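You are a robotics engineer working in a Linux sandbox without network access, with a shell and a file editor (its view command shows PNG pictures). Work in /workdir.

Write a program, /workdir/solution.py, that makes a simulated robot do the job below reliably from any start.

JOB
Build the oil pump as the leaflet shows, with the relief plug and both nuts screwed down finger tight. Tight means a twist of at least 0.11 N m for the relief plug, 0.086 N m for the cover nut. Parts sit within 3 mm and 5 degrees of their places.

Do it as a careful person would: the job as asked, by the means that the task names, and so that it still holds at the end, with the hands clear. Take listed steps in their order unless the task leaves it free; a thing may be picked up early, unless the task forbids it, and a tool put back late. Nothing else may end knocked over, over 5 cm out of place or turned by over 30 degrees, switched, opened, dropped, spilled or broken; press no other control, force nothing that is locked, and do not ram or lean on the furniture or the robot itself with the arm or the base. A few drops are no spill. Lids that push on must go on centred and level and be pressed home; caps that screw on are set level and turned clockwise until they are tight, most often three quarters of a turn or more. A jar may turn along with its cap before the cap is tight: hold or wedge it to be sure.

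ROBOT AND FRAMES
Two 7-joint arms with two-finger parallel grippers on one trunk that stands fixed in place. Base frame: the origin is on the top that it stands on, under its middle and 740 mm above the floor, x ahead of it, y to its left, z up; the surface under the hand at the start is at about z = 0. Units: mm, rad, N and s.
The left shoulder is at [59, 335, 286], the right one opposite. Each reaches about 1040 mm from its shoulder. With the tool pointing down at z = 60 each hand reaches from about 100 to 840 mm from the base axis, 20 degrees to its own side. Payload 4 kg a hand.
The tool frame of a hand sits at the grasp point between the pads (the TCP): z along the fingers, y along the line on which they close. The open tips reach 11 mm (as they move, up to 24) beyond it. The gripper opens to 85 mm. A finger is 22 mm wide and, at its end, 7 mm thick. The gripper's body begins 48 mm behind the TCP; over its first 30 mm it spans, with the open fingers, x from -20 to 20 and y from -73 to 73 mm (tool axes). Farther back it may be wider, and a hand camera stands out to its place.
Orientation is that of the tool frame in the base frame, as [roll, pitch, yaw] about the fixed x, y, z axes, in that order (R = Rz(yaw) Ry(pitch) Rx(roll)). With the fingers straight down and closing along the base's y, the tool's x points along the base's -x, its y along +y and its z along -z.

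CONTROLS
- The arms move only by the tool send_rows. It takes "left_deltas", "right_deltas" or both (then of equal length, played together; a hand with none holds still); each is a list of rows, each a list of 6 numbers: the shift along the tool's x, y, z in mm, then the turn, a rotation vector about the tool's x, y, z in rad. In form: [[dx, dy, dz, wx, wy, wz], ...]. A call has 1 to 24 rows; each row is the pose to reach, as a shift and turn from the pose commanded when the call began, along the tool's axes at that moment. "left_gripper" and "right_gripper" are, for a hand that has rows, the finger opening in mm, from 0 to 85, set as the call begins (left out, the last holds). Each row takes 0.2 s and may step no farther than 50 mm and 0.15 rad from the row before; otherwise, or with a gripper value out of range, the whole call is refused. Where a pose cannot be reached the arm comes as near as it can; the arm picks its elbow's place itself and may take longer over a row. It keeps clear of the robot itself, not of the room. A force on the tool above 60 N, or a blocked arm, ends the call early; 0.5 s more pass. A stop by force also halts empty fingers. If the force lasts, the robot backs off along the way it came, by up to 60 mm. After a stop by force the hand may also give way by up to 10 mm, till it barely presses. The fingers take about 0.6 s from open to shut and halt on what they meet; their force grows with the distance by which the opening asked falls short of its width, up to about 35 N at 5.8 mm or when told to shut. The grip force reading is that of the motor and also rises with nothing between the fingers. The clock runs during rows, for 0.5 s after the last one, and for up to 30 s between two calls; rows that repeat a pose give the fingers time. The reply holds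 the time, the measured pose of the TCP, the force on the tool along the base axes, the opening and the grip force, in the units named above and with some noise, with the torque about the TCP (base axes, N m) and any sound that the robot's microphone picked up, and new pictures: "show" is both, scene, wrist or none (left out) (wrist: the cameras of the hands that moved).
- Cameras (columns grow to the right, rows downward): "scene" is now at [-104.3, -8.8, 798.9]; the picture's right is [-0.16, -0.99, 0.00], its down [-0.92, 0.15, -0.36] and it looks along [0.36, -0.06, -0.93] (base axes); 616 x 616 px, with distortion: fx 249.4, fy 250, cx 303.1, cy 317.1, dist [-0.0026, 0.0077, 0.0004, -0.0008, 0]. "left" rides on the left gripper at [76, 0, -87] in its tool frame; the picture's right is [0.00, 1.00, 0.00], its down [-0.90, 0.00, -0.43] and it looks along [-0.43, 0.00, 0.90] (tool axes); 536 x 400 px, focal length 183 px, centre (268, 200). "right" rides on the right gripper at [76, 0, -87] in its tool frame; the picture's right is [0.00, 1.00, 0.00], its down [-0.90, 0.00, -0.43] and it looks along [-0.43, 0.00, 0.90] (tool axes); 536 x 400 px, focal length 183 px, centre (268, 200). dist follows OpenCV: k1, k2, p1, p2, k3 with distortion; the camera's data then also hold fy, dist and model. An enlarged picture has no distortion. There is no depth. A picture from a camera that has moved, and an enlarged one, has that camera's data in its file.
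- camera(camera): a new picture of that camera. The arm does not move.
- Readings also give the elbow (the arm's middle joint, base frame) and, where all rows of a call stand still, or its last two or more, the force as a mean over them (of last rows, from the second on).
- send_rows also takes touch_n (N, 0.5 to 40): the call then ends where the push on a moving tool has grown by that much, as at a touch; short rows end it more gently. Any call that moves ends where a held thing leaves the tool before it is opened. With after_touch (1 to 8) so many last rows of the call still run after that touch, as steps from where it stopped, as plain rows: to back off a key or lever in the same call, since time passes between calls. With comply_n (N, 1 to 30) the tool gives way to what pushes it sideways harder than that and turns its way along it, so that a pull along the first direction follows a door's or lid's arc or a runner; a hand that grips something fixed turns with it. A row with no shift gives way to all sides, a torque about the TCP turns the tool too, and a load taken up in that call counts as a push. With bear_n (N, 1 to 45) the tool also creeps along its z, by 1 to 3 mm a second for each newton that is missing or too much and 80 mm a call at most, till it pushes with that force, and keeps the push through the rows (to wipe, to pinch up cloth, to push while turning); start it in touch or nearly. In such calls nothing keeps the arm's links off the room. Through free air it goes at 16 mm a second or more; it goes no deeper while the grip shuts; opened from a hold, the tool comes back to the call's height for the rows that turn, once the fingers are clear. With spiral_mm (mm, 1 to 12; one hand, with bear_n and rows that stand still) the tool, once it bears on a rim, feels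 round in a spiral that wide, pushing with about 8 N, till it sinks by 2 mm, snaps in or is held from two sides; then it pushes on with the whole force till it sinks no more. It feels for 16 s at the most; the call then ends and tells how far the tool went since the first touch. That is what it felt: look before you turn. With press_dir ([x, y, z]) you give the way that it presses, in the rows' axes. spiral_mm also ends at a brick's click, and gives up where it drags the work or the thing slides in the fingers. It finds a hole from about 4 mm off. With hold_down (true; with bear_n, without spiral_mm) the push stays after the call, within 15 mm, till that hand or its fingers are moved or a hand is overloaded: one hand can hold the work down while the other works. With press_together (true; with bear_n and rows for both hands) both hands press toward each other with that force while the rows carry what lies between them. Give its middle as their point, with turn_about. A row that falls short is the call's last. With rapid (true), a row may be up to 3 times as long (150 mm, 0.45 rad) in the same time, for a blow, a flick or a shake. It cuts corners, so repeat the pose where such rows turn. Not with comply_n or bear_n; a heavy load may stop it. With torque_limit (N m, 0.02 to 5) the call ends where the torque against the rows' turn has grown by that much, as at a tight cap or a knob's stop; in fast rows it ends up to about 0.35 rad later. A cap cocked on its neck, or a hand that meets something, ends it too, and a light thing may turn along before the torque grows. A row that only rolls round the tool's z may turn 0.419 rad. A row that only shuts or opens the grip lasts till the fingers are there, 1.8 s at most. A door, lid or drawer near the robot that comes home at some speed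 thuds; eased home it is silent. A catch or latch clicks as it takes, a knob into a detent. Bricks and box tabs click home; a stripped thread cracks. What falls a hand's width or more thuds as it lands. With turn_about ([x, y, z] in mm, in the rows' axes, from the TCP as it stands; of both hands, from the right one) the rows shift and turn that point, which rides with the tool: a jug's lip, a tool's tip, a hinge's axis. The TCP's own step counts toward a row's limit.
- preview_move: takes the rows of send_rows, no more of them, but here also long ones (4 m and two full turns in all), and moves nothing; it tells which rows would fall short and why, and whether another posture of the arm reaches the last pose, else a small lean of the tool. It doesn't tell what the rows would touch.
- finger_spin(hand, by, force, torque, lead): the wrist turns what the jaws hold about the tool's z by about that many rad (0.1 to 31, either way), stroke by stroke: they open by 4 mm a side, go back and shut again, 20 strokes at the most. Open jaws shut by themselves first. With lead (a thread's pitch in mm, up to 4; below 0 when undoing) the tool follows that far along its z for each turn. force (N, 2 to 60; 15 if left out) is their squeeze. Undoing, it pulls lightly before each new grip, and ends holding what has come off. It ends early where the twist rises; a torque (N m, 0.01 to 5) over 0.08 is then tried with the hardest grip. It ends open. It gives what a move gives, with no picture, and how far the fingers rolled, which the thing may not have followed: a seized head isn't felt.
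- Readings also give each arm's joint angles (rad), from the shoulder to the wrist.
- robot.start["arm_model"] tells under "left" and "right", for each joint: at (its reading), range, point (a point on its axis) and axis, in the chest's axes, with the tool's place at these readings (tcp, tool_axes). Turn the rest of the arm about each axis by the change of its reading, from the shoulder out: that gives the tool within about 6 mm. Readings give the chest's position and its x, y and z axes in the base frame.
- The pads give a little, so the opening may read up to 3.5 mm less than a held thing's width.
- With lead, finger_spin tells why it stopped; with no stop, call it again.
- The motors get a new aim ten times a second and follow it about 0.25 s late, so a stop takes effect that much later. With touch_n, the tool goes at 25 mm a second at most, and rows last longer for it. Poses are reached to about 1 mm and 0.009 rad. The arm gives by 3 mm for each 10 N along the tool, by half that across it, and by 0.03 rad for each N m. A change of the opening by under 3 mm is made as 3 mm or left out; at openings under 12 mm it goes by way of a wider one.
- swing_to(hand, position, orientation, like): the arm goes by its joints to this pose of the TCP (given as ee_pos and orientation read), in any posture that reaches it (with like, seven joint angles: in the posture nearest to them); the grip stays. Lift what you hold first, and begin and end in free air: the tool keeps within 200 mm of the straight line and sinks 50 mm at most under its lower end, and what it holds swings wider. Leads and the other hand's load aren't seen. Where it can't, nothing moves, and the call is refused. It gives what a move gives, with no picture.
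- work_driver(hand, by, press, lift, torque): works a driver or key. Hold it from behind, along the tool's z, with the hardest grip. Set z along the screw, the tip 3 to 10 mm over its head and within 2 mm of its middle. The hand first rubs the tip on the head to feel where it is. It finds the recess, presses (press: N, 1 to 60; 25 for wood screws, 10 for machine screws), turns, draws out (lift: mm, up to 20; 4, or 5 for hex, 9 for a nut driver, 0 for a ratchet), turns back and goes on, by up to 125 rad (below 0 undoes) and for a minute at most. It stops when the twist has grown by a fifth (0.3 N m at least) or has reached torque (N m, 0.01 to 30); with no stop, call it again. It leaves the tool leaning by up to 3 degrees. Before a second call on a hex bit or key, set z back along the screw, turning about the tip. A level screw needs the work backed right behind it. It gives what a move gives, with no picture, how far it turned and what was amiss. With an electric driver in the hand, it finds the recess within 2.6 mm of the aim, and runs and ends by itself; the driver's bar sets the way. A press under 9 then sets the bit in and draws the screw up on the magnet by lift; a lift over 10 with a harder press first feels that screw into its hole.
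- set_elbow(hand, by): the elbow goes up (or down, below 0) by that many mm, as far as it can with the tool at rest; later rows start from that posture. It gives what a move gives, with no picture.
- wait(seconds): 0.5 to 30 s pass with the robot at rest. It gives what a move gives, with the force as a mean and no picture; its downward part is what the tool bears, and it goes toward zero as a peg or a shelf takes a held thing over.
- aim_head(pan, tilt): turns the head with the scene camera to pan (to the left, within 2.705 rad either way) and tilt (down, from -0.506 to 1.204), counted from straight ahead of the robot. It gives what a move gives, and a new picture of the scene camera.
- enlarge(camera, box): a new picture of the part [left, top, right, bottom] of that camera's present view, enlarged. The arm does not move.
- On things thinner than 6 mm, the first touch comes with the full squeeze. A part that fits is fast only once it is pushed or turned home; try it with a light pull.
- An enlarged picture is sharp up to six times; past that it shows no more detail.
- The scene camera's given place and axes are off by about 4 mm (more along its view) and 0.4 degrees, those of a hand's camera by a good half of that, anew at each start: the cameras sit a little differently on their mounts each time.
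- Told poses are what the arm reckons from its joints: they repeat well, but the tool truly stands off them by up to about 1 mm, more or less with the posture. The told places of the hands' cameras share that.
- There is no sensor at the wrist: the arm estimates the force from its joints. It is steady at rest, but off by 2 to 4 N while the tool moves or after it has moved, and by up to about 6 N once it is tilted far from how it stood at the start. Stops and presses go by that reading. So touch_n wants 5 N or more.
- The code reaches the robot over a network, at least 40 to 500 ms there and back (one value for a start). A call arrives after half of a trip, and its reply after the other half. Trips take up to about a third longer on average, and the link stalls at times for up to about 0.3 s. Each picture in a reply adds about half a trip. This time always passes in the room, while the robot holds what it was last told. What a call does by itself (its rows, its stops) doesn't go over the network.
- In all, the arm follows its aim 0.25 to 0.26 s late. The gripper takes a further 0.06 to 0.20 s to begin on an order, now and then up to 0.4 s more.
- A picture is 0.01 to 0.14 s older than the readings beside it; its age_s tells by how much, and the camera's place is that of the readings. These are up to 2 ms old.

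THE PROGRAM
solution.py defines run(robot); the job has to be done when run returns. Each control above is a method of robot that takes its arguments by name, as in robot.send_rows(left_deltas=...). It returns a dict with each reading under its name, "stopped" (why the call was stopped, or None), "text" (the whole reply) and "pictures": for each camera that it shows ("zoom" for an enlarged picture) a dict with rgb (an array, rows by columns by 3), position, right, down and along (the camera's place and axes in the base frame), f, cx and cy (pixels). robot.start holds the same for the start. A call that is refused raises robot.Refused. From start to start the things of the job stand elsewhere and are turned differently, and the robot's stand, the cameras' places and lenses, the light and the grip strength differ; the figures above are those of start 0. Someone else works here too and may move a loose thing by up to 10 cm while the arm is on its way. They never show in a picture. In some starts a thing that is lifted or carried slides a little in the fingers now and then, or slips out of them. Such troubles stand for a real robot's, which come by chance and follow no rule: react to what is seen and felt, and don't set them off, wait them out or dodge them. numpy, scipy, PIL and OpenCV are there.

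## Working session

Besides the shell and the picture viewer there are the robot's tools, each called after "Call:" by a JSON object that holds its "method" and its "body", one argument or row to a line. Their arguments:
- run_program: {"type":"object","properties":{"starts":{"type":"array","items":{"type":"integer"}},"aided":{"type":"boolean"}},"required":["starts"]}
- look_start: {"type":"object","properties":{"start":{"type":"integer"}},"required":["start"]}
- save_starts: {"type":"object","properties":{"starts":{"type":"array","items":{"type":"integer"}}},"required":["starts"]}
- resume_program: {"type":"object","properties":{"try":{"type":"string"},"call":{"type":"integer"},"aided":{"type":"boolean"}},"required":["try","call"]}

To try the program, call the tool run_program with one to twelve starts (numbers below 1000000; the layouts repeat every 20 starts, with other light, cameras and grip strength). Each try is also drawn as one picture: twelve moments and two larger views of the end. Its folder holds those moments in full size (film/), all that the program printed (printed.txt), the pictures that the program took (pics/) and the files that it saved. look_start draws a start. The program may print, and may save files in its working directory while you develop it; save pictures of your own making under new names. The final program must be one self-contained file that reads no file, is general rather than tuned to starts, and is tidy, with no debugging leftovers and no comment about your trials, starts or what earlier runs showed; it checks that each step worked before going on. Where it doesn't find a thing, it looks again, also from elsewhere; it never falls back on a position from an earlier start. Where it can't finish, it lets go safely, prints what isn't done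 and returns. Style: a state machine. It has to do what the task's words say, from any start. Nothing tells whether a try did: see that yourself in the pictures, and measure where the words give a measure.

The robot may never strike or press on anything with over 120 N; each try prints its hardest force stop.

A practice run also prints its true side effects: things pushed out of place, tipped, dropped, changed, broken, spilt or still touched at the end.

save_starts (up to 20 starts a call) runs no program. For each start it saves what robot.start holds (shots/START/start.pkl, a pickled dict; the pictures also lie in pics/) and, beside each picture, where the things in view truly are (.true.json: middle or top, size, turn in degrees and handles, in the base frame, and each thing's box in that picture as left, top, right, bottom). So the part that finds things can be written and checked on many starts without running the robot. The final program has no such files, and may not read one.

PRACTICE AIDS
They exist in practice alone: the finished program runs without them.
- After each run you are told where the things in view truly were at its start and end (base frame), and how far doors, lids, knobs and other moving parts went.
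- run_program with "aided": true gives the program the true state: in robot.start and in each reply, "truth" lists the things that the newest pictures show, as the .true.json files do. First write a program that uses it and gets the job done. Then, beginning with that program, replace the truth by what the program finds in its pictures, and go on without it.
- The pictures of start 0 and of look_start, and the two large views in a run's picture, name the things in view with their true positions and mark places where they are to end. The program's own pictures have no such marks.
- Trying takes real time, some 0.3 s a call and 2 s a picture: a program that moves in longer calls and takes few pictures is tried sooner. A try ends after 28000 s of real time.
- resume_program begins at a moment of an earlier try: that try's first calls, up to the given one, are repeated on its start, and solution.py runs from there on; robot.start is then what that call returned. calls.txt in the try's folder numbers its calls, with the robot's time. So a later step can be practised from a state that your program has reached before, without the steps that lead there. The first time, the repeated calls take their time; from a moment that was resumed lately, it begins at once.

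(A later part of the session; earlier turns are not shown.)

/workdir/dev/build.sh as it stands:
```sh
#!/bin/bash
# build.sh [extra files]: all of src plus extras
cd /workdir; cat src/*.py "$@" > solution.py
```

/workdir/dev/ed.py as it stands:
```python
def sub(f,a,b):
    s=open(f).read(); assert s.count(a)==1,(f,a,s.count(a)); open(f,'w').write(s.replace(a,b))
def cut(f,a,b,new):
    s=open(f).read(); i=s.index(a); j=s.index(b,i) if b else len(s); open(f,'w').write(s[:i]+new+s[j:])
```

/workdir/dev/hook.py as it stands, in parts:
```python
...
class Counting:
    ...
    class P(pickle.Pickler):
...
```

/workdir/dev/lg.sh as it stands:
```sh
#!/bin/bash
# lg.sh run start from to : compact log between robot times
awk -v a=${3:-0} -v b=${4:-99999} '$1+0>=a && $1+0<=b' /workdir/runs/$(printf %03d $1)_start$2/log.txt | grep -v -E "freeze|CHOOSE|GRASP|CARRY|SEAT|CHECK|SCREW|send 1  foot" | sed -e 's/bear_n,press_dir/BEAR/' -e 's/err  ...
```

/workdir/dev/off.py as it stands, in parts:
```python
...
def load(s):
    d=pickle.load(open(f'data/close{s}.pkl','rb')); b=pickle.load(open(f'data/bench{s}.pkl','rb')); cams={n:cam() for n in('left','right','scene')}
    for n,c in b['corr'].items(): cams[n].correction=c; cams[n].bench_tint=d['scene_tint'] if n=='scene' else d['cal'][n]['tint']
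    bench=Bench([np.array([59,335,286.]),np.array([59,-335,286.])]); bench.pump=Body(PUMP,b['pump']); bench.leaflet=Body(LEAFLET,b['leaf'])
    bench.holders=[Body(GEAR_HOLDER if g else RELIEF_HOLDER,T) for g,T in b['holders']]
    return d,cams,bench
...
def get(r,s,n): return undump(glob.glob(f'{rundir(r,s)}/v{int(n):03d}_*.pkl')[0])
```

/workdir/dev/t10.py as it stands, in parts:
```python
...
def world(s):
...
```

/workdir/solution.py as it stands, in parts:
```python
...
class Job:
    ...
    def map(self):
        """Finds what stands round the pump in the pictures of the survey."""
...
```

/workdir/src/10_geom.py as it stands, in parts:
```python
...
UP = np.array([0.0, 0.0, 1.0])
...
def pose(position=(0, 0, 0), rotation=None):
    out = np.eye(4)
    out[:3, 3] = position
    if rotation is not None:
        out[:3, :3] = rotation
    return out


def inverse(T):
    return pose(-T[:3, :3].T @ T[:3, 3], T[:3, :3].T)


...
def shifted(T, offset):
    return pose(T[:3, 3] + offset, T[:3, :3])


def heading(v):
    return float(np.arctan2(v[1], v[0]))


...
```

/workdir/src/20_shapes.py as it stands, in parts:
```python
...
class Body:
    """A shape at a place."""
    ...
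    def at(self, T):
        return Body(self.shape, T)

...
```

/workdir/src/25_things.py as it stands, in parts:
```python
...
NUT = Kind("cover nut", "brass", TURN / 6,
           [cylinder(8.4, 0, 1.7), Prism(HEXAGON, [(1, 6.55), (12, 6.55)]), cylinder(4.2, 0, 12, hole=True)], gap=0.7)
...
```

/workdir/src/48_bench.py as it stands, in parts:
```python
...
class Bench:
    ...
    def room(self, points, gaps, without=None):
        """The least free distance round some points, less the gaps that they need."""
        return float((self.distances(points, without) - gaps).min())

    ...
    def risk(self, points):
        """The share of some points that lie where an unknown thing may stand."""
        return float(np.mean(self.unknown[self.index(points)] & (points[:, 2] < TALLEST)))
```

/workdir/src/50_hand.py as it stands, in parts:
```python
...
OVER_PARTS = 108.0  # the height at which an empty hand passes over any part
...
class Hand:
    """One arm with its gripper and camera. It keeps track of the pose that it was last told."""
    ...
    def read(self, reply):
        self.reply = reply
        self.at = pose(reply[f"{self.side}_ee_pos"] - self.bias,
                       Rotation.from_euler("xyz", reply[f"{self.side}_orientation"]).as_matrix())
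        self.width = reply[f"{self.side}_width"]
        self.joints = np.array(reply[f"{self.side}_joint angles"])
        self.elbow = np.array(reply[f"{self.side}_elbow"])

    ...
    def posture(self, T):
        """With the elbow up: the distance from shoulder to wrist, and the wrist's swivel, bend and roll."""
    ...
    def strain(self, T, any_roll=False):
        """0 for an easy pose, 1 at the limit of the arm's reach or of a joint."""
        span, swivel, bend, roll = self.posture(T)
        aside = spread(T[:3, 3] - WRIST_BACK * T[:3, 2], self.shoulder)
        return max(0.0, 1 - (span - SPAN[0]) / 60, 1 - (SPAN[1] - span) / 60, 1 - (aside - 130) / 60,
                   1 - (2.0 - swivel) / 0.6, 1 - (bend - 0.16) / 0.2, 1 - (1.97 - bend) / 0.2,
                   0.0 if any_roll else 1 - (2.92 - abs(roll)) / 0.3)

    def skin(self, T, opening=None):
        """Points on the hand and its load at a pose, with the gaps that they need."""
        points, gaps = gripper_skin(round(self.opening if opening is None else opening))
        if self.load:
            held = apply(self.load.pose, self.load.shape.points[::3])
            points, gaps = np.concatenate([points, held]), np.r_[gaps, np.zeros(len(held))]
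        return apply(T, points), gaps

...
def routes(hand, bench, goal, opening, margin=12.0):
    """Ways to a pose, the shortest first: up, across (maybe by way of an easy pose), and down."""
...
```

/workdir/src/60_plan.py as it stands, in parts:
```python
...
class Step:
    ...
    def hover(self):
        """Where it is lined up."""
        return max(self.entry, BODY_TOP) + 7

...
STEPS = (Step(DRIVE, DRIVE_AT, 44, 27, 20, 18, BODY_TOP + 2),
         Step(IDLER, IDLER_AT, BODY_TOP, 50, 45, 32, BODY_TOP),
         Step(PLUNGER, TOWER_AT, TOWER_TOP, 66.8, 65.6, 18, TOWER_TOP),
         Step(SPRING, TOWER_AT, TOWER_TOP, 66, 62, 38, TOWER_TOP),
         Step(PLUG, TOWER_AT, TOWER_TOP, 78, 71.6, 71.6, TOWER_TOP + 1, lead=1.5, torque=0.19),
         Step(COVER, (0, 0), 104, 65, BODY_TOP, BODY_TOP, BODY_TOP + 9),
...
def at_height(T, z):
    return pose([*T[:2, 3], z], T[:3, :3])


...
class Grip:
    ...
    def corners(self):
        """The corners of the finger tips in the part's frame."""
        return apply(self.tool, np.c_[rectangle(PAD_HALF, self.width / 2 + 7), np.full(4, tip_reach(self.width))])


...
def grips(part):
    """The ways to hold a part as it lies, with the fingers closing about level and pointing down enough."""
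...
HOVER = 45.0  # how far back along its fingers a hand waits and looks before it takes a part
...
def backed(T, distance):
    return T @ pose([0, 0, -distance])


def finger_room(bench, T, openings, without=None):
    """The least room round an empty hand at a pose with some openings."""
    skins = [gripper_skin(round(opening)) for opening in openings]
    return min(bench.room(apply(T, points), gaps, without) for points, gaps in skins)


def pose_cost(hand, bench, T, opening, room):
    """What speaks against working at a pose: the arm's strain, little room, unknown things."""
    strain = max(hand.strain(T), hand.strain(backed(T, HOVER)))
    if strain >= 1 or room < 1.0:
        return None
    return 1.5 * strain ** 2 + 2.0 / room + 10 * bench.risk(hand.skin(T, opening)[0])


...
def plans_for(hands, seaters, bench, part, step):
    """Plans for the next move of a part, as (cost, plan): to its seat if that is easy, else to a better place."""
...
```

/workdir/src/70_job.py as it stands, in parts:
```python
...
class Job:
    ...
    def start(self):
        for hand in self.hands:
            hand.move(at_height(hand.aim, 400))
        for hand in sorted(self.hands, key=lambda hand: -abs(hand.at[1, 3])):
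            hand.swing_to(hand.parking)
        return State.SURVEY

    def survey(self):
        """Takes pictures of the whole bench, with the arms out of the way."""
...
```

```bash
cd /workdir && cat > /tmp/t.py <<'E'
exec(open('dev/off.py').read())
np.set_printoptions(precision=1,suppress=True,linewidth=200)
class R: pass
r=R(); r.start=pickle.load(open(f'shots/1/start.pkl','rb')); H=[Hand(r,x) for x in('left','right')]
d=get(24,1,86); b=d['bench']; h=H[1]; v=d['views'][-1]
h.aim=h.at=v.told@inverse(h.mount); h.joints[6]=h.posture(h.at)[3]; print(h.at[:3,3],h.strain(h.at))
part=b.parts[0]
c,p=next(plans_for([(H[0],1),(H[1],0)],H,b,part,STEPS[5])); goal=backed(p.grasp,HOVER); print(c,p.hand.side,p.seats,goal[:3,3],h.posture(goal),h.strain(goal))
for z in(0,25,50,80,120,180,250,330):
    T=shifted(goal,UP*z); pts,g=h.skin(T,85); print(z,h.strain(T),pts[:,2].min(),b.room(pts,g),b.risk(pts),h.posture(T))
t=time.time(); print(len(list(itertools.islice(routes(h,b,goal,40),3))),time.time()-t)
E
python3 /tmp/t.py
```

```text
[388.1 -30.9 226.1] 0.0
2.586188366251216 right True [426.5 250.7  80.5] (np.float64(699.8674936406998), 4.28597035384265e-13, 1.3589374993724819, np.float64(0.3058303706743155)) 0.8644582273449961
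0 0.8644582273449961 69.35316902564783 30.0 0.0 (np.float64(699.8674936406998), 4.28597035384265e-13, 1.3589374993724819, np.float64(0.3058303706743155))
25 0.9339280740380465 94.35316902564783 30.0 0.0 (np.float64(704.0356844422828), 4.240385986663113e-13, 1.416420366457078, np.float64(0.3058303706743404))
50 1.0176889694280893 119.35316902564783 30.0 0.0 (np.float64(709.0613381656854), 4.2072897260778436e-13, 1.4800422362956114, np.float64(0.30583037067436747))
80 1.136639030699077 149.35316902564784 30.0 0.0 (np.float64(716.1983418419446), 4.1899177966715706e-13, 1.567156209403687, np.float64(0.30583037067440433))
120 1.3255336991164257 189.35316902564784 30.0 0.0 (np.float64(727.5320219469855), 4.2353166102051206e-13, 1.7171474702676561, np.float64(0.3058303706744674))
180 1.6704874950369892 249.35316902564784 30.0 0.0 (np.float64(748.2292497022194), 4.5244429053366823e-13, 1.9577854998761035, np.float64(0.30583037067457663))
250 2.1591438308900326 319.35316902564784 30.0 0.0 (np.float64(777.548629853402), 4.700568153239432e-13, 2.0412977262272207, np.float64(0.3058303706746188))
330 2.8188944320946483 399.35316902564784 30.0 0.0 (np.float64(817.1336659256789), 4.938468230874313e-13, 2.128724075814514, np.float64(0.30583037067466723))
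0 1.9898412227630615
```

```bash
cd /workdir && cat > /tmp/e.py <<'E'
exec(open('dev/ed.py').read())
sub('src/60_plan.py','''    strain = max(hand.strain(T), hand.strain(backed(T, HOVER)))
''','''    hover = backed(T, HOVER)
    strain = max(map(hand.strain, (T, hover, at_height(hover, max(hover[2, 3], OVER_PARTS + 50)))))
''')
E
python3 /tmp/e.py; time python3 dev/t10.py 15 9; dev/build.sh dev/hook.py
```

```text
15 plug | 12.2 r tilt 45>45 w16+14 z-1 to [450. 200.] t90 | 9.1 l tilt 30>60 w22+14 z3 to [ 180. -200.] t0 | 2.3 l tilt 0>0 w22+14 z11 (8s)
   nut | 12.9 r tilt 56>9 w17+14 z-11 to [460. 197.] t36 | 3.7 r tilt 0>0 w13+14 z3 (1s)
   nut NONE (1s)
9 gear | 4.7 l tilt 15>15 w38+14 z15 (1s)
   plunger | 9.7 l tilt 30>30 w14+9 z3 to [500. 480.] t0 | 6.0 l tilt 0>0 w14+14 z14 (15s)
   plug | 7.3 l tilt 15>15 w22+14 z5 to [500. 480.] t0 | 4.0 l tilt 0>0 w22+14 z12 (12s)
   nut | 10.9 r tilt 11>0 w17+14 z-5 to [334.  40.] t90 | 9.9 r tilt 0>54 w17+14 z-2 to [297.  42.] t36 | 2.9 r tilt 0>0 w13+14 z3 (10s)
real	1m14.549s
user	1m15.245s
sys	0m0.486s
```

```bash
cd /workdir && cat > /tmp/t.py <<'E'
__name__='x'
exec(open('dev/t10.py').read())
H,b=world(15)
print(b.pump.middle,b.leaflet.middle,[h.middle for h in b.holders])
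for p in b.parts: print(p.shape.name,p.middle,p.axis*100,p.lowest)
d=survey(15)[0]
for t in {tuple(t['centre']):t for t in d['truth']}.values(): print(t['name'],t['centre'],t.get('yaw'),t.get('tilt'),t.get('size'))
E
python3 /tmp/t.py
```

```text
[319.  30.  40.] [ 633. -118.  133.] [array([ 408., -216.,   11.]), array([295., 245.,  13.])]
drive gear [348. 113.  55.] [  0.   0. 100.] 12.0
idler gear [193. 271.  12.] [  0.   0. 100.] 0.0
relief plunger [214.  15.  10.] [  0.   0. 100.] 0.0
relief spring [273. -27.  28.] [  0.   0. 100.] 12.0
pump cover [544. 296.  14.] [  0.   0. 100.] 0.0
relief plug [ 508. -169.   10.] [  -0.   -0. -100.] 0.0
cover nut [ 437. -227.   19.] [-43.  88. -19.] 10.0
cover nut [360.   5.  18.] [  0.   0. 100.] 12.0
drive gear [348.0, 113.0, 55.0] 140.0 0 [40.0, 38.0, 86.0]
idler gear [193.0, 271.0, 13.0] -149.0 0 [40.0, 38.0, 25.0]
relief plunger [214.0, 15.0, 10.0] -145.0 0 [14.0, 14.0, 20.0]
relief spring [273.0, -27.0, 28.0] -60.0 0 [13.0, 13.0, 32.0]
pump cover [544.0, 296.0, 14.0] 162.0 0 [136.0, 80.0, 28.0]
relief plug [508.0, -169.0, 11.0] -99.0 180 [25.0, 22.0, 21.0]
cover nut [437.0, -227.0, 18.0] 86.0 101 [17.0, 17.0, 12.0]
cover nut [360.0, 5.0, 18.0] 161.0 0 [17.0, 17.0, 12.0]
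leaflet [627.0, -119.0, 133.0] -90.0 0 [420.0, 193.0, 265.0]
relief valve holder [408.0, -216.0, 11.0] -70.0 0 [170.0, 120.0, 22.0]
pump gear holder [295.0, 245.0, 13.0] -90.0 0 [170.0, 110.0, 26.0]
oil filter [680.0, 430.0, 55.0] -90.0 0 [82.0, 82.0, 109.0]
engine oil bottle [670.0, 550.0, 112.0] -82.0 0 [100.0, 60.0, 224.0]
```

Call:
{"method": "look_start", "body": {
  "start": 15
}}

```text
clock: 0.0
left_ee_pos: [471.9, 269.8, 313.3]
left_orientation: [-3.142, 0.002, 3.14]
left_ft_force: [0.0, 0.0, 0.0]
left_moment: [0.0, 0.0, 0.0]
left_width: 85.1
left_finger_force: 0.1
left_joint angles: [-0.459, 0.38, -0.869, 1.51, 0.293, 1.386, 2.716]
left_elbow: [193.0, 403.9, 677.8]
right_ee_pos: [437.4, -140.6, 331.5]
right_orientation: [3.141, 0.0, -3.142]
right_ft_force: [0.0, 0.0, 0.0]
right_moment: [0.0, 0.0, 0.0]
right_width: 85.1
right_finger_force: 0.0
right_joint angles: [-0.037, 0.349, -0.717, 1.443, 0.23, 1.435, 2.459]
right_elbow: [200.1, -342.0, 683.0]
chest position: [0.1, 0.0, 285.9]
chest axes: [[1.0, -0.0004, 0.0], [0.0004, 1.0, 0.0], [0.0, 0.0, 1.0]]
head pan, tilt: [0.154, 1.012]
pictures: runs/025_start15/pics/000_scene.png, runs/025_start15/pics/000_right.png, runs/025_start15/pics/000_left.png
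```

```bash
cd /workdir && cat > /tmp/t.py <<'E'
__name__='x'
exec(open('dev/t10.py').read())
np.set_printoptions(precision=1,suppress=True)
H,b=world(15)
nut=[p for p in b.parts if p.shape is NUT][1]; b.parts=[nut]; P=inverse(b.pump.pose); print((P@nut.pose)[:3,3], np.degrees(heading((P@nut.pose)[:3,0])))
for seated in (0,1):
    if seated: b.seated=[Body(s.kind,b.pump.pose@pose([*s.at,s.home])) for s in (STEPS[0],STEPS[4],STEPS[5])]
    out=[]
    for g in grips(nut):
        T=nut.pose@g.tool; r=finger_room(b,T,(g.width+5,g.width),nut); out.append((r,g))
    out.sort(key=lambda e:-e[0])
    for r,g in out[:8]:
        T=P@nut.pose@g.tool; print(seated,'%.1f'%r,g.width,'y',T[:3,1],'z',T[:3,2],'tips',g.corners[:,2].min().round(1),[round(h.strain(nut.pose@g.tool),2) for h in H])
E
python3 /tmp/t.py; python3 - <<'E'
import cv2
im=cv2.imread('/workdir/runs/025_start15/pics/000_right.png'); print(im.shape)
a=cv2.imread('/workdir/runs/025_start15/pics/000_scene.png')
cv2.imwrite('/workdir/dev/v.png',cv2.resize(im,None,fx=2,fy=2,interpolation=cv2.INTER_CUBIC))
E
```

```text
[25. 60. 12.] -79.00000000000001
0 -3.2 13.1 y [ 0.7 -0.8  0. ] z [-0.2 -0.2 -1. ] tips 1.7 [0.0, 0.0]
0 -3.2 13.1 y [-0.7  0.8 -0. ] z [-0.2 -0.2 -1. ] tips 1.7 [np.float64(1.68), 0.0]
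0 -5.4 13.1 y [ 0.7 -0.8  0. ] z [-0.2 -0.2 -1. ] tips 2.6 [0.0, 0.0]
0 -5.4 13.1 y [-0.7  0.8 -0. ] z [-0.2 -0.2 -1. ] tips 2.6 [np.float64(1.68), 0.0]
0 -6.9 16.8 y [ 0.7 -0.8  0. ] z [-0.2 -0.2 -1. ] tips 1.8 [0.0, 0.0]
0 -6.9 16.8 y [-0.7  0.8 -0. ] z [-0.2 -0.2 -1. ] tips 1.8 [np.float64(1.68), 0.0]
0 -7.5 13.1 y [-0.7  0.8 -0. ] z [-0.7 -0.6 -0.5] tips 2.4 [3.58, np.float64(0.43)]
0 -8.2 13.1 y [-0.7  0.8 -0. ] z [-0.7 -0.6 -0.5] tips 1.6 [3.57, np.float64(0.44)]
1 -3.9 13.1 y [ 0.7 -0.8  0. ] z [-0.2 -0.2 -1. ] tips 1.7 [0.0, 0.0]
1 -3.9 13.1 y [-0.7  0.8 -0. ] z [-0.2 -0.2 -1. ] tips 1.7 [np.float64(1.68), 0.0]
1 -5.4 13.1 y [ 0.7 -0.8  0. ] z [-0.2 -0.2 -1. ] tips 2.6 [0.0, 0.0]
1 -5.4 13.1 y [-0.7  0.8 -0. ] z [-0.2 -0.2 -1. ] tips 2.6 [np.float64(1.68), 0.0]
1 -6.9 16.8 y [ 0.7 -0.8  0. ] z [-0.2 -0.2 -1. ] tips 1.8 [0.0, 0.0]
1 -6.9 16.8 y [-0.7  0.8 -0. ] z [-0.2 -0.2 -1. ] tips 1.8 [np.float64(1.68), 0.0]
1 -7.5 13.1 y [-0.7  0.8 -0. ] z [-0.7 -0.6 -0.5] tips 2.4 [3.58, np.float64(0.43)]
1 -8.2 13.1 y [-0.7  0.8 -0. ] z [-0.7 -0.6 -0.5] tips 1.6 [3.57, np.float64(0.44)]
(400, 536, 3)
```

View /workdir/dev/v.png

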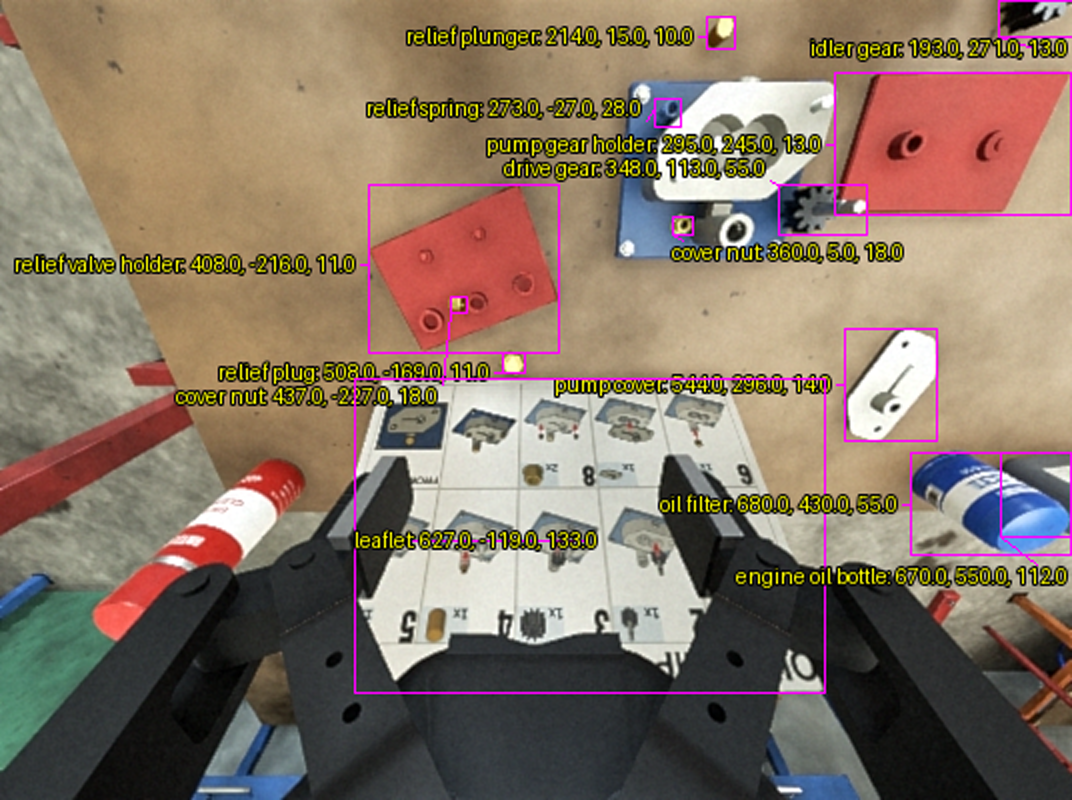

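Call:
{"method": "run_program", "body": {
  "starts": [2,4,5,6]
}}

```text
start 2: the program ran to its end; ended at 835 s after 480 calls; force stops 0; side effects: none; picture: runs/026_start2/film.png
truly, at the start (base frame, mm): drive gear middle [266.0, -237.0, 55.0], turned 78.0 degrees; idler gear middle [184.0, -84.0, 23.0], turned 99.0 degrees; relief plunger middle [445.0, -118.0, 10.0], turned 62.0 degrees; pump cover middle [393.0, 22.0, 14.0], turned -136.0 degrees; relief plug middle [312.0, -374.0, 21.0], turned 102.0 degrees; cover nut middle [397.0, -286.0, 6.0], turned 116.0 degrees; cover nut middle [432.0, -384.0, 6.0], turned 102.0 degrees; leaflet middle [613.0, -266.0, 133.0], turned -87.0 degrees; relief valve holder middle [246.0, -416.0, 11.0], turned -107.0 degrees; oil filter middle [680.0, 230.0, 55.0], turned -90.0 degrees; engine oil bottle middle [670.0, 350.0, 112.0], turned -82.0 degrees; pump gear holder middle [203.0, 1.0, 13.0], turned -118.0 degrees
truly, at the end (base frame, mm): drive gear middle [300.0, -153.0, 61.0], turned 72.0 degrees; idler gear middle [300.0, -187.0, 45.0], turned 90.0 degrees; relief plunger middle [366.0, -170.0, 28.0], turned 70.0 degrees; relief spring middle [149.0, -450.0, 6.0], turned 73.0 degrees; pump cover middle [393.0, 22.0, 14.0], turned -136.0 degrees; relief plug middle [312.0, -374.0, 21.0], turned 102.0 degrees; cover nut middle [397.0, -286.0, 6.0], turned 116.0 degrees; cover nut middle [432.0, -384.0, 6.0], turned 102.0 degrees; relief valve holder middle [246.0, -416.0, 11.0], turned -107.0 degrees
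  return _methods._mean(a, axis=axis, dtype=dtype,
  ret = ret.dtype.type(ret / rcount)
Trouble: the relief plunger is not home
Trouble: the relief plunger is not where it was
Trouble: the relief plunger is not home
Trouble: there is no way to take the relief spring
Trouble: there is no way to take the relief spring
Trouble: there is no way to take the relief spring
Trouble: the relief spring is not where it was
Trouble: there is no way to take the relief spring
Trouble: there is no way to take the relief spring
Trouble: there is no way to take the relief spring
Trouble: there is no way to take the relief spring
Trouble: there is no way to take the relief spring
Trouble: there is no way to take the relief spring
Trouble: there is no way to take the relief spring
Not done: relief spring, relief plug, pump cover, cover nut, cover nut.
clock 835 views 182 real 1243

start 4: the program ran to its end; ended at 1493 s after 512 calls; force stops 0; side effects: none; picture: runs/026_start4/film.png
truly, at the start (base frame, mm): drive gear middle [448.0, -99.0, 43.0], turned 0.0 degrees; idler gear middle [275.0, 331.0, 19.0], turned 156.0 degrees; relief plunger middle [184.0, 101.0, 10.0], turned 138.0 degrees; relief spring middle [345.0, -283.0, 16.0], turned -109.0 degrees; pump cover middle [523.0, 270.0, 14.0], turned -96.0 degrees; relief plug middle [396.0, -89.0, 11.0], turned -35.0 degrees; cover nut middle [288.0, -216.0, 16.0], turned -145.0 degrees; cover nut middle [321.0, 100.0, 18.0], turned -167.0 degrees; pump gear holder middle [304.0, 252.0, 13.0], turned -120.0 degrees; leaflet middle [599.0, -117.0, 133.0], turned -90.0 degrees; relief valve holder middle [241.0, -192.0, 11.0], turned -90.0 degrees; oil filter middle [680.0, 430.0, 55.0], turned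 -90.0 degrees
truly, at the end (base frame, mm): drive gear middle [300.0, 47.0, 61.0], turned 29.0 degrees; idler gear middle [300.0, 13.0, 45.0], turned -155.0 degrees; relief spring middle [366.0, 30.0, 54.0], turned -80.0 degrees; pump cover middle [300.0, 30.0, 71.0], turned -90.0 degrees; relief plug middle [366.0, 30.0, 82.0], turned 0.0 degrees; cover nut middle [324.0, -22.0, 71.0], turned -143.0 degrees; cover nut middle [276.0, 82.0, 71.0], turned 170.0 degrees
Trouble: the right hand was stopped on its way: stopped in row 9 (right hand): the held thing left the tool; the commanded pose is now the measured one
Trouble: the relief plunger does not go in
Trouble: the right hand was stopped on its way: stopped in row 4 (right hand): the held thing left the tool; the commanded pose is now the measured one
The pump is built.
clock 1493 views 117 real 2231

start 5: the program ran to its end; ended at 1512 s after 679 calls; force stops 0; side effects: none; picture: runs/026_start5/film.png
truly, at the start (base frame, mm): drive gear middle [194.0, 212.0, 43.0], turned 122.0 degrees; idler gear middle [449.0, 31.0, 13.0], turned -117.0 degrees; relief plunger middle [175.0, -175.0, 10.0], turned -55.0 degrees; relief spring middle [228.0, 107.0, 6.0], turned 89.0 degrees; pump cover middle [570.0, 285.0, 14.0], turned 57.0 degrees; relief plug middle [218.0, 5.0, 11.0], turned -88.0 degrees; cover nut middle [295.0, -52.0, 18.0], turned 135.0 degrees; cover nut middle [361.0, -70.0, 8.0], turned -8.0 degrees; leaflet middle [610.0, -98.0, 133.0], turned -92.0 degrees; relief valve holder middle [295.0, -185.0, 11.0], turned -90.0 degrees; oil filter middle [680.0, 430.0, 55.0], turned -90.0 degrees; engine oil bottle middle [670.0, 550.0, 112.0], turned -82.0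 degrees; pump gear holder middle [295.0, 245.0, 13.0], turned -90.0 degrees
truly, at the end (base frame, mm): drive gear middle [300.0, 47.0, 61.0], turned 108.0 degrees; idler gear middle [300.0, 13.0, 45.0], turned -163.0 degrees; relief spring middle [366.0, 30.0, 54.0], turned -75.0 degrees; pump cover middle [299.0, 30.0, 71.0], turned -90.0 degrees; relief plug middle [366.0, 30.0, 82.0], turned 152.0 degrees; cover nut middle [324.0, -22.0, 71.0], turned 139.0 degrees; cover nut middle [376.0, -102.0, 6.0], turned -28.0 degrees
Trouble: the right hand was stopped on its way: stopped in row 4 (right hand): the held thing left the tool; the commanded pose is now the measured one
Trouble: the idler gear has left the fingers
Trouble: the right hand was stopped on its way: stopped in row 4 (right hand): the held thing left the tool; the commanded pose is now the measured one
Trouble: the right hand was stopped on its way: right hand out of reach, approached as far as the arm can
Trouble: the fingers did not close on the relief plug
Trouble: the fingers did not close on the relief plug
Trouble: the fingers did not close on the relief plug
Trouble: the left hand was stopped on its way: stopped in row 8 (left hand): the held thing left the tool; the commanded pose is now the measured one
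Trouble: there is no way to take the cover nut
Trouble: there is no way to take the cover nut
Trouble: there is no way to take the cover nut
Trouble: there is no way to take the cover nut
Trouble: there is no way to take the cover nut
Trouble: there is no way to take the cover nut
Trouble: there is no way to take the cover nut
Trouble: there is no way to take the cover nut
Trouble: there is no way to take the cover nut
Trouble: there is no way to take the cover nut
Not done: cover nut.
clock 1512 views 166 real 2194

start 6: the program ran to its end; ended at 1415 s after 523 calls; force stops 0; side effects: none; picture: runs/026_start6/film.png
truly, at the start (base frame, mm): drive gear middle [330.0, 391.0, 43.0], turned -72.0 degrees; idler gear middle [395.0, 358.0, 13.0], turned 90.0 degrees; relief plunger middle [124.0, 72.0, 10.0], turned -37.0 degrees; relief spring middle [107.0, 186.0, 16.0], turned -52.0 degrees; pump cover middle [387.0, 231.0, 14.0], turned -61.0 degrees; relief plug middle [273.0, -147.0, 11.0], turned 70.0 degrees; cover nut middle [157.0, -210.0, 6.0], turned -74.0 degrees; leaflet middle [430.0, -88.0, 133.0], turned -83.0 degrees; oil filter middle [580.0, 530.0, 55.0], turned -90.0 degrees; engine oil bottle middle [570.0, 650.0, 112.0], turned -82.0 degrees; pump gear holder middle [195.0, 345.0, 13.0], turned -90.0 degrees; relief valve holder middle [167.0, -68.0, 11.0], turned -83.0 degrees
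truly, at the end (base frame, mm): drive gear middle [200.0, 147.0, 61.0], turned -132.0 degrees; idler gear middle [200.0, 113.0, 45.0], turned 41.0 degrees; pump cover middle [200.0, 130.0, 71.0], turned -89.0 degrees; relief plug middle [266.0, 130.0, 82.0], turned 92.0 degrees; cover nut middle [224.0, 78.0, 71.0], turned -55.0 degrees; cover nut middle [176.0, 182.0, 71.0], turned -132.0 degrees
Trouble: the fingers did not close on the relief plunger
Trouble: the relief plunger does not go in
Trouble: the relief plunger does not go in
Trouble: the relief plunger is not home
The pump is built.
clock 1415 views 122 real 2184
```

```bash
cd /workdir && dev/lg.sh 26 2 330 560 170 | head -90
```

```text
 341.3 in seat 57 0.74 [-0.19 0.19 -0.17] turn [-0.07 -0.03 0.66] colour 1.00
 341.3 plan right seat plunger [444.66 -117.76 10. ] t0 lean 0.00 w 14 28.00 tips 14.50
 346.5 hover 59 0.89 [0.27 -0.26 -0.13] [-0.24 0.08 -0. ]
 350.0 send 8 touch_n at [444.45 -116.73 38. ] w 28.40 F [1.2 -0.7 1. ] 
 354.9 send 13 foot [0.37 65.86 86.66] w 13.60 F [0.5 0.5 1.7] 
 354.9 in hand 60 0.69 0.69 shift [-0.07 -0.04 0.15] turn [0.08 0.24 -0. ]
 354.9 pump 0.80 [0.47 -0.15 -0. ] [0.1]
 356.8 send 3 foot [-0.01 66.68 82.01] w 13.60 F [1.2 1.9 1. ] 
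 359.7 send 11 BEAR foot [-0.37 66.94 75.02] w 13.60 F [1. -0.8 9.4] 
 374.3 send 3 BEAR,spiral_mm foot [1.25 66.7 68.32] w 13.60 F [0.1 0.2 0.8] stopped in row 3 (right hand): it sank and bears again, or is held from two sides the right to
 377.1 send 6 BEAR foot [0.09 66.9 66.22] w 13.60 F [-2.9 0.1 10.1] 
 387.8 in seat 61 0.39 [-0.19 -0.19 63.81] turn [-0.35 0.03 -0. ] colour 0.72
 387.8 plan right seat plunger [365.63 -169.53 91.82] t0 lean 0.35 w 14 28.00 tips 14.50
 394.7 hover 63 0.45 [2.75 1.36 -0.15] [-0.05 0.57 -0. ]
 394.7 TROUBLE grasp Trouble('the relief plunger is not where it was')
 394.7 RECOVER relief plunger right
 403.1 in seat 64 0.86 [0.16 0.22 49.67] turn [0.52 -0.13 -0. ] colour 1.00
 403.1 plan right seat plunger [366.01 -170.03 77.67] t1 lean 0.53 w 14 28.00 tips 14.50
 409.3 hover 66 0.80 [0.31 -0.2 0.09] [0.05 -0.46 -0. ]
 412.7 send 8 touch_n at [365.75 -171.33 105.8 ] w 27.60 F [0.7 0.8 1.8] 
 416.9 send 9 foot [0.23 66.48 86.35] w 14.00 F [1.4 -0.8 2. ] 
 416.9 in hand 67 0.67 0.54 shift [0.16 -0.3 0.31] turn [0.01 1.79 -0. ]
 416.9 pump 0.80 [-0.19 -0.37 -0. ] [0.13]
 419.0 send 4 foot [0.55 66.06 85.92] w 14.00 F [0.5 -0.8 0.5] 
 419.0 in hand 68 0.67 0.65 shift [0.1 -0.01 0.16] turn [-0.02 1.01 0. ]
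 419.0 pump 0.79 [-0.13 -0.3 -0. ] [0.13]
 421.1 send 3 foot [-0.28 66.06 81.25] w 14.00 F [1.7 1. 1.6] 
 424.0 send 11 BEAR foot [0.04 65.46 65.95] w 14.00 F [-1.3 -0.7 11.3] 
 434.7 in seat 69 0.84 [0.11 0.07 -1.96] turn [0.13 0.01 -0. ] colour 1.00
 434.7 TROUBLE choose Trouble('there is no way to take the relief spring')
 434.7 RECOVER relief spring right
 441.4 spots 71 []
 441.4 SURVEY relief spring right
 445.6 MAP relief spring None
 445.6 spots 73 []
 468.4 spot 79 spring [361.8 -121.78 28. ] 1.00 -> spring [373.94 -89.17 6.58] t89 0.56
 468.4 TROUBLE choose Trouble('there is no way to take the relief spring')
 468.4 RECOVER relief spring right
 477.0 spots 82 []
 477.0 SURVEY relief spring right
 483.8 MAP relief spring None
 483.8 spots 84 []
 512.1 spot 90 spring [361.8 -121.78 28. ] 1.00 -> spring [373.74 -90.06 6.63] t89 0.35
 512.1 TROUBLE choose Trouble('there is no way to take the relief spring')
 512.1 RECOVER relief spring right
 520.6 spots 93 []
 520.6 SURVEY relief spring right
 527.4 MAP relief spring None
 527.4 spots 95 []
 555.2 spot 101 spring [361.8 -121.78 28. ] 1.00 -> spring [385.66 -102.98 8.79] t80 0.33
 555.2 plan right STAGE spring [385.66 -102.98 8.79] t80 lean 20.49 w 13 27.00 tips -3.65
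```

```bash
cd /workdir && grep -n "spot .*spring" runs/026_start2/log.txt | head -4 | cut -c1-200; grep -n TROUBLE runs/026_start4/log.txt | cut -c1-120; dev/lg.sh 26 4 330 700 170 | grep -v -E "pump 0|send 8 touch" | head -90
```

```text
19: 258.1   spot 48 spring [ 361.8  -121.78   28.  ] 1.00 -> spring [373.79 -89.21   6.33] t90 0.63
106: 468.4   spot 79 spring [ 361.8  -121.78   28.  ] 1.00 -> spring [373.94 -89.17   6.58] t89 0.56
114: 512.1   spot 90 spring [ 361.8  -121.78   28.  ] 1.00 -> spring [373.74 -90.06   6.63] t89 0.35
122: 555.2   spot 101 spring [ 361.8  -121.78   28.  ] 1.00 -> spring [ 385.66 -102.98    8.79] t80 0.33
41: 314.4 TROUBLE carry Trouble('the right hand was stopped on its way: stopped in row 9 (right hand): the held thing le
118: 550.9 TROUBLE seat Trouble('the relief plunger does not go in')
221: 893.8 TROUBLE carry Trouble('the right hand was stopped on its way: stopped in row 4 (right hand): the held thing l
 339.1 spot 52 gear [235.45 157.32 25. ] 0.84 -> gear [235.59 158.4 19.22] t90 0.78
 339.1 plan right STAGE gear [235.59 158.4 19.22] t90 lean 47.51 w 38.40 52.40 tips 5.43
 358.1 hover 55 0.78 [0.39 -0. 0.27] [-0.13 -0.04 -0.29]
 367.7 send 16 foot [-156.84 59.74 108.18] w 38.40 F [-1.8 -0.2 -0.9] 
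 371.5 send 15 foot [-169.32 120.83 15.37] w 38.40 F [-1.7 -0.4 0. ] 
 371.5 SET_DOWN idler gear right
 371.5 in hand 56 0.80 0.48 shift [0.28 -0.24 0.7 ] turn [-0.02 0.12 -0.09]
 374.5 send 5 touch_n foot [-169.73 120.48 0.97] w 38.40 F [-1.7 -1.2 1.2] 
 399.6 spot 57 gear [420. 200. 12.5] 2.00 -> gear [419.36 200.16 12.5 ] t0 0.61
 399.6 plan right seat gear [419.36 200.16 12.5 ] t0 lean 0.00 w 38.40 52.40 tips 16.50
 410.1 hover 60 0.72 [0.3 0.19 0.06] [0.13 -0.01 -0.34]
 420.3 send 19 foot [17.37 0.08 64.16] w 38.40 F [0.1 -0.3 1.1] 
 420.3 in hand 61 0.81 0.67 shift [0.4 -0.17 0.11] turn [0.11 0.11 -0.18]
 423.1 send 3 foot [16.87 0.32 59.46] w 38.40 F [0.2 0.2 1.5] 
 425.9 send 10 BEAR foot [16.81 0.43 41.56] w 38.40 F [-0.2 0.5 0.8] 
 441.4 in seat 62 0.75 [-0.71 0.23 1.07] turn [0.07 -0.15 0.41] colour 1.00
 441.4 plan right seat plunger [182.76 101.29 10. ] t0 lean 0.00 w 14 28.00 tips 14.50
 448.9 hover 64 0.86 [0.09 -0.64 -0.15] [0.02 -0.1 0. ]
 459.2 send 19 foot [0.26 66.49 86.15] w 14.10 F [-0.7 -0.3 1.1] 
 459.2 in hand 65 0.73 0.73 shift [0.09 -0.04 0.03] turn [-0. 0.19 -0. ]
 461.4 send 3 foot [0.3 66.77 81.02] w 14.10 F [-1.4 -0.4 2.4] 
 464.4 send 11 BEAR foot [-0.47 66.53 76.12] w 14.10 F [-1.4 -0.7 9.4] 
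 482.6 send 3 BEAR,spiral_mm foot [0.67 65.98 70.32] w 14.10 F [3.1 2.2 8.1] the right tool went since the first touch: [-0.8, -0.9, -5.6]
 485.8 send 7 BEAR foot [0.67 65.98 70.22] w 14.10 F [3.3 1.7 10.1] 
 488.6 send 5 foot [1.46 64.4 85.22] w 13.70 F [0.7 0.5 -0.8] 
 488.6 in hand 66 0.71 0.67 shift [0.28 0.07 -0.33] turn [-0.07 1.36 0. ]
 491.0 send 4 foot [0.47 66.6 86.14] w 13.70 F [-0.1 0. 1.1] 
 491.0 in hand 67 0.73 0.71 shift [0.17 -0.11 0.01] turn [-0.01 0.41 -0. ]
 493.2 send 3 foot [0.6 66.68 81.43] w 13.70 F [0.3 -0.3 1.5] 
 496.2 send 11 BEAR foot [-0.01 66.28 76.03] w 13.70 F [0.2 -1.1 9.7] 
 514.4 send 3 BEAR,spiral_mm foot [0.08 65.56 70.43] w 13.70 F [1.9 -1.8 8.1] the right tool went since the first touch: [-0.5, -0.2, -5.5]
 517.6 send 7 BEAR foot [0.11 65.5 70.43] w 13.70 F [1.7 -2.4 10.4] 
 520.5 send 5 foot [-0.4 63.58 85.33] w 13.70 F [-0.3 0.3 0. ] 
 520.5 in hand 68 0.71 0.62 shift [-0.19 0.01 -0.42] turn [-0.06 -0.35 0. ]
 522.9 send 4 foot [0.18 66.28 85.66] w 13.70 F [-0.9 0.7 1.4] 
 522.9 in hand 69 0.76 0.74 shift [-0.08 -0.02 -0.03] turn [-0.06 -0.19 0. ]
 525.1 send 3 foot [0.08 66.18 81.29] w 13.70 F [-1.1 0.3 3.5] 
 528.1 send 11 BEAR foot [-0.3 66.3 77.19] w 13.70 F [-1.1 -0.3 9.2] 
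 544.6 send 3 BEAR,spiral_mm foot [1.76 66.35 71.69] w 13.70 F [0.8 1.2 1.7] stopped in row 3 (right hand): it sank and bears again, or is held from two sides the right t
 548.1 send 8 BEAR foot [0.96 66.91 71.09] w 13.70 F [-1.3 -2.2 10.7] 
 550.9 send 5 foot [1.69 66.68 83.59] w 13.70 F [-0.2 0.7 -1.5] 
 550.9 TROUBLE seat Trouble('the relief plunger does not go in')
 550.9 RECOVER relief plunger right
 555.7 send 18 foot [-69.78 -116.77 14.99] w 13.70 F [-0.5 -0.1 1. ] 
 555.7 SET_DOWN relief plunger right
 555.7 in hand 70 0.69 0.40 shift [0.74 -0.01 0.86] turn [-0.06 2.31 -0.01]
 558.2 send 5 touch_n foot [-70.02 -116.4 0.4 ] w 13.70 F [0.9 0.8 1.7] 
 575.6 spot 71 plunger [182.86 100.65 9.85] 2.00 -> plunger [182.36 100.72 10. ] t0 0.80
 575.6 plan right seat plunger [182.36 100.72 10. ] t0 lean 0.00 w 14 28.00 tips 14.50
 586.5 hover 74 0.86 [-0.11 -0.03 -0.13] [0.01 -0.03 0. ]
 596.7 send 19 foot [0.09 65.87 86.17] w 13.70 F [0.7 -1.2 2.4] 
 596.7 in hand 75 0.74 0.43 shift [0.01 -0.09 1.15] turn [-0. -0.75 -0. ]
 599.0 send 3 foot [0.1 65.85 81.82] w 13.70 F [0.3 -0.1 1.4] 
 601.9 send 11 BEAR foot [-0.74 66.18 76.82] w 13.70 F [-0.5 -0.5 9.8] 
 620.1 send 3 BEAR,spiral_mm foot [1.57 67.75 71.72] w 13.70 F [-1.2 -1.6 9.6] the right tool went since the first touch: [1.7, -1.8, -5.0]
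 623.7 send 8 BEAR foot [1.5 67.72 71.62] w 13.70 F [-0.7 -1.7 9.7] 
 626.5 send 5 foot [2.11 67.53 84.83] w 13.70 F [-1.3 -1.4 -0.8] 
 626.5 in hand 76 0.76 0.39 shift [1.19 -0.02 0.46] turn [0.77 10.34 -0.08]
 629.1 send 5 foot [0.07 66.66 85.97] w 13.70 F [0.2 -0.6 1.9] 
 629.1 in hand 77 0.75 0.34 shift [0.09 0.09 1.22] turn [-0.12 -0.29 0.02]
 631.3 send 3 foot [-0. 66.98 81.03] w 13.70 F [0.1 0.2 2.5] 
 634.3 send 11 BEAR foot [-0.14 66.44 77.04] w 13.70 F [-0.6 -0.7 9.7] 
 652.5 send 3 BEAR,spiral_mm foot [-0.38 66.04 70.06] w 13.20 F [-0.9 -3.4 7.3] the right tool went since the first touch: [-0.9, 0.1, -6.4]
 655.7 send 7 BEAR foot [-0.27 65.92 70.05] w 13.20 F [-0.1 -3.7 9.9] 
 658.5 send 5 foot [-1.1 64.41 84.73] w 13.20 F [0. 0.8 0.5] 
 658.5 in hand 78 0.68 0.59 shift [-0.15 0.13 0.53] turn [-0.17 -0.61 0.02]
 660.9 send 4 foot [0.09 66.23 86.09] w 13.20 F [-1.4 0.6 1.8] 
 660.9 in hand 79 0.66 0.64 shift [-0.17 0.06 0.12] turn [-0.13 -0.29 0.02]
 663.1 send 3 foot [-0.01 66.26 81.59] w 13.20 F [-0.6 0.5 2.7] 
 666.2 send 11 BEAR foot [0.19 66.26 63.99] w 13.20 F [1. 0.8 3.3] 
 675.5 send 3 BEAR,spiral_mm foot [2.05 61.53 63.5 ] w 0.00 F [0. 0.5 2.2] stopped in row 3 (right hand): the held thing left the tool the right tool went since the first
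 687.4 in seat 80 0.83 [0.42 -0.21 -1.07] turn [0.17 -0.03 0. ] colour 1.00
 687.4 plan right seat spring [344.42 -282.79 16. ] t0 lean 0.00 w 13 27.00 tips 20.00
 693.5 hover 82 0.88 [-0.18 0.27 -0.05] [-0.64 -0.04 -0. ]
```

```bash
cd /workdir && for r in 024_start0 024_start1 024_start7 024_start8 026_start2 026_start5 026_start6; do echo $r; awk '/SEAT relief plunger/{f=1} /CHECK|RECOVER/{f=0} f' runs/$r/log.txt | grep -E "bear_n|in hand|pump 0|send 3" | sed -e 's/bear_n,press_dir/BEAR/' -e 's/  */ /g' -e 's/\[ /[/g' -e 's/stopped in row.*hand)://' | cut -c1-200 | head -24; done
```

```text
024_start0
 370.8 in hand 53 0.72 0.70 shift [-0.28 0.03 0.14] turn [0.08 -0.16 -0.01]
 370.8 pump 0.82 [-0.13 0.96 -0. ] [-0.1]
 373.3 send 3 foot [-1.53 66.07 80.72] err [-0.43 0.52 0.78] [0.18 -0.04 0.14] w 14.10 F [0.1 1.6 0.3] 
 376.4 send 11 BEAR foot [-0.87 65.85 65.32] err [0.05 -0.01 16.18] [0.11 -0.04 0.03] w 14.10 F [-2.8 4.8 9.6] 
024_start1
 364.4 in hand 59 0.79 0.75 shift [0.1 -0.16 -0.25] turn [0.05 0.43 -0.07]
 364.4 pump 0.69 [0.11 0.03 0. ] [0.19]
 366.2 send 3 foot [0.18 65.8 81.19] err [-0.4 0.21 0.32] [0.02 0.14 0.15] w 14.10 F [-2.2 0.3 1.1] 
 369.0 send 11 BEAR foot [0.58 66.24 66.09] err [0.12 0.6 15.41] [0.02 0.2 0.21] w 14.10 F [-3.6 -1.6 10.1] 
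024_start7
 336.8 in hand 53 0.72 0.69 shift [0.05 -0.16 0.09] turn [0.08 0.2 0.1 ]
 336.8 pump 0.85 [-0.2 -0.28 -0. ] [0.05]
 338.6 send 3 foot [0.05 65.37 81.56] err [0.42 0.2 -0.06] [0.11 0.08 -0.05] w 14.00 F [-0.3 0.8 1.2] 
 341.5 send 11 BEAR foot [-0.62 65.96 64.86] err [0.15 0.88 16.64] [-0.01 -0.03 -0.05] w 14.00 F [-0.6 -1.7 10.2] 
024_start8
 310.6 in hand 52 0.77 0.75 shift [-0.08 0.08 0.29] turn [0.01 -0.03 -0.08]
 310.6 pump 0.66 [0.45 0.26 -0. ] [-0.2]
 312.4 send 3 foot [0.47 66.15 81.42] err [-0.61 0.27 0.09] [-0.31 -0.03 -0.12] w 13.70 F [-0.4 1.3 0.8] 
 315.2 send 11 BEAR foot [-0.1 66.01 64.42] err [-0.45 -0.22 17.09] [-0.2 -0.03 -0.12] w 13.70 F [-0.9 -2.8 10.3] 
026_start2
 354.9 in hand 60 0.69 0.69 shift [-0.07 -0.04 0.15] turn [0.08 0.24 -0. ]
 354.9 pump 0.80 [0.47 -0.15 -0. ] [0.1]
 356.8 send 3 foot [-0.01 66.68 82.01] err [-0.18 0.19 -0.52] [-0.01 0.01 -0.17] w 13.60 F [1.2 1.9 1. ] 
 359.7 send 11 BEAR foot [-0.37 66.94 75.02] err [-0.26 0.53 6.49] [-0.13 -0.05 -0.23] w 13.60 F [1. -0.8 9.4] 
 374.3 send 3 BEAR,spiral_mm foot [1.25 66.7 68.32] err [-0.18 -2.03 6.69] [-0.57 0.06 -0.17] w 13.60 F [0.1 0.2 0.8]  it sank and bears again, or is held from two sides the right tool went since the 
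 377.1 send 6 BEAR foot [0.09 66.9 66.22] err [0.06 0.99 2.12] [-0.11 -0.06 -0.06] w 13.60 F [-2.9 0.1 10.1] 
 416.9 in hand 67 0.67 0.54 shift [0.16 -0.3 0.31] turn [0.01 1.79 -0. ]
 416.9 pump 0.80 [-0.19 -0.37 -0. ] [0.13]
 419.0 in hand 68 0.67 0.65 shift [0.1 -0.01 0.16] turn [-0.02 1.01 0. ]
 419.0 pump 0.79 [-0.13 -0.3 -0. ] [0.13]
 421.1 send 3 foot [-0.28 66.06 81.25] err [0.45 0.25 0.22] [0.09 0.22 0.14] w 14.00 F [1.7 1. 1.6] 
 424.0 send 11 BEAR foot [0.04 65.46 65.95] err [0.79 -0.35 15.52] [0.09 0.33 0.14] w 14.00 F [-1.3 -0.7 11.3] 
026_start5
 427.4 in hand 65 0.74 0.71 shift [0.01 -0.01 0.29] turn [0.02 0.29 0. ]
 427.4 pump 0.84 [-0.02 -0.16 -0. ] [-0.06]
 429.2 send 3 foot [0.54 66.39 82.01] err [-0.02 -0.38 -0.5 ] [0.23 -0.22 0.23] w 13.90 F [0.1 0.1 1.3] 
 432.1 send 11 BEAR foot [0.94 65.6 65. ] err [0.88 -0.38 16.5 ] [0.17 -0.11 0.23] w 13.90 F [-1.4 2.6 9.8] 
026_start6
 430.1 in hand 69 0.75 0.66 shift [0.44 0.08 0.1 ] turn [-0.01 0.75 -0. ]
 430.1 pump 0.70 [0.18 -0.07 -0. ] [-0.19]
 432.4 send 3 foot [0.24 65.29 81.23] err [-1.02 -0.09 0.28] [-0.04 0.18 0.14] w 13.50 F [0.5 0.5 -1. ] 
 435.2 send 11 BEAR foot [-0.62 66.29 74.23] err [0.22 -0.51 7.27] [0.2 0.23 0.14] w 13.50 F [-2.2 -1.7 10. ] 
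 451.3 send 3 BEAR,spiral_mm foot [-0.78 68.2 68.84] err [2.02 -0.39 5.38] [-1.09 -0.12 0.51] w 13.50 F [-2.8 -0.7 -0.1]  it sank and bears again, or is held from two sides the right tool went since t
 454.0 send 7 BEAR foot [-0.71 68.25 68.44] err [0.17 0.14 0.5 ] [0.06 -0.06 -0. ] w 13.50 F [-5.1 -4.7 10.8] 
 456.3 in hand 70 0.70 0.30 shift [-1.28 0.16 -1.44] turn [0.09 -5.9 -0. ]
 456.3 pump 0.69 [-0.1 0.3 0. ] [-0.18]
 458.0 in hand 71 0.68 0.67 shift [0.23 -0.03 0. ] turn [0.01 0.22 0. ]
 458.0 pump 0.67 [0.09 0. -0. ] [-0.18]
 459.6 send 3 foot [0.08 65.84 80.89] err [-0.35 0.21 0.59] [0.31 0.05 -0.14] w 13.50 F [-0.8 0.2 -1.8] 
 462.3 send 11 BEAR foot [0.79 66.2 67.09] err [-1.33 0.97 14.36] [0.31 -0.01 -0.14] w 13.50 F [-2. -2.5 10.7] 
 470.7 send 3 BEAR,spiral_mm foot [-0.78 66.02 67.19] err [0.18 -2.23 0.02] [-1. 0. -0.51] w 13.50 F [-1.5 -1.8 0.2]  it sank and bears again, or is held from two sides the right tool went since the f
 473.4 send 7 BEAR foot [-0.74 66.06 67.19] err [-0.02 0.13 3.21] [0.11 -0.06 0.06] w 13.50 F [-2. -3.7 10.9] 
 475.7 in hand 72 0.69 0.59 shift [-0.34 0.15 -0.16] turn [-0.08 -1.2 -0.01]
 475.7 pump 0.67 [-0.24 0.13 -0. ] [-0.19]
 477.4 in hand 73 0.72 0.70 shift [0.06 -0. 0.01] turn [-0.02 -0.13 -0. ]
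 477.4 pump 0.69 [-0.26 -0.03 -0. ] [-0.16]
 479.0 send 3 foot [-0.71 65.87 79.74] err [0.18 -0.68 1.79] [0.01 -0.09 -0.02] w 13.50 F [0.3 0.9 1.5] 
 481.6 send 10 BEAR foot [0.39 65.43 67.44] err [-1.99 0.97 12.16] [0.01 -0.06 0. ] w 13.50 F [-2.1 -0.7 9.8] 
 499.2 send 3 BEAR,spiral_mm foot [1.68 65.91 67.35] err [0.04 1.77 0.11] [0.71 0.23 -0.11] w 13.50 F [-0.9 3.2 4.9] the right tool went since the first touch: [0.2, -1.5, 0.0]
 501.7 send 6 BEAR foot [1.81 65.47 67.34] err [0.22 -0.14 0.23] [0.12 -0.23 -0.05] w 13.50 F [-2.7 1.4 9.5] 
 545.6 in hand 79 0.74 0.73 shift [0.12 0.09 0.03] turn [-0.06 0.46 0. ]
 545.6 pump 0.76 [-0.25 -0.19 -0. ] [-0.21]
```

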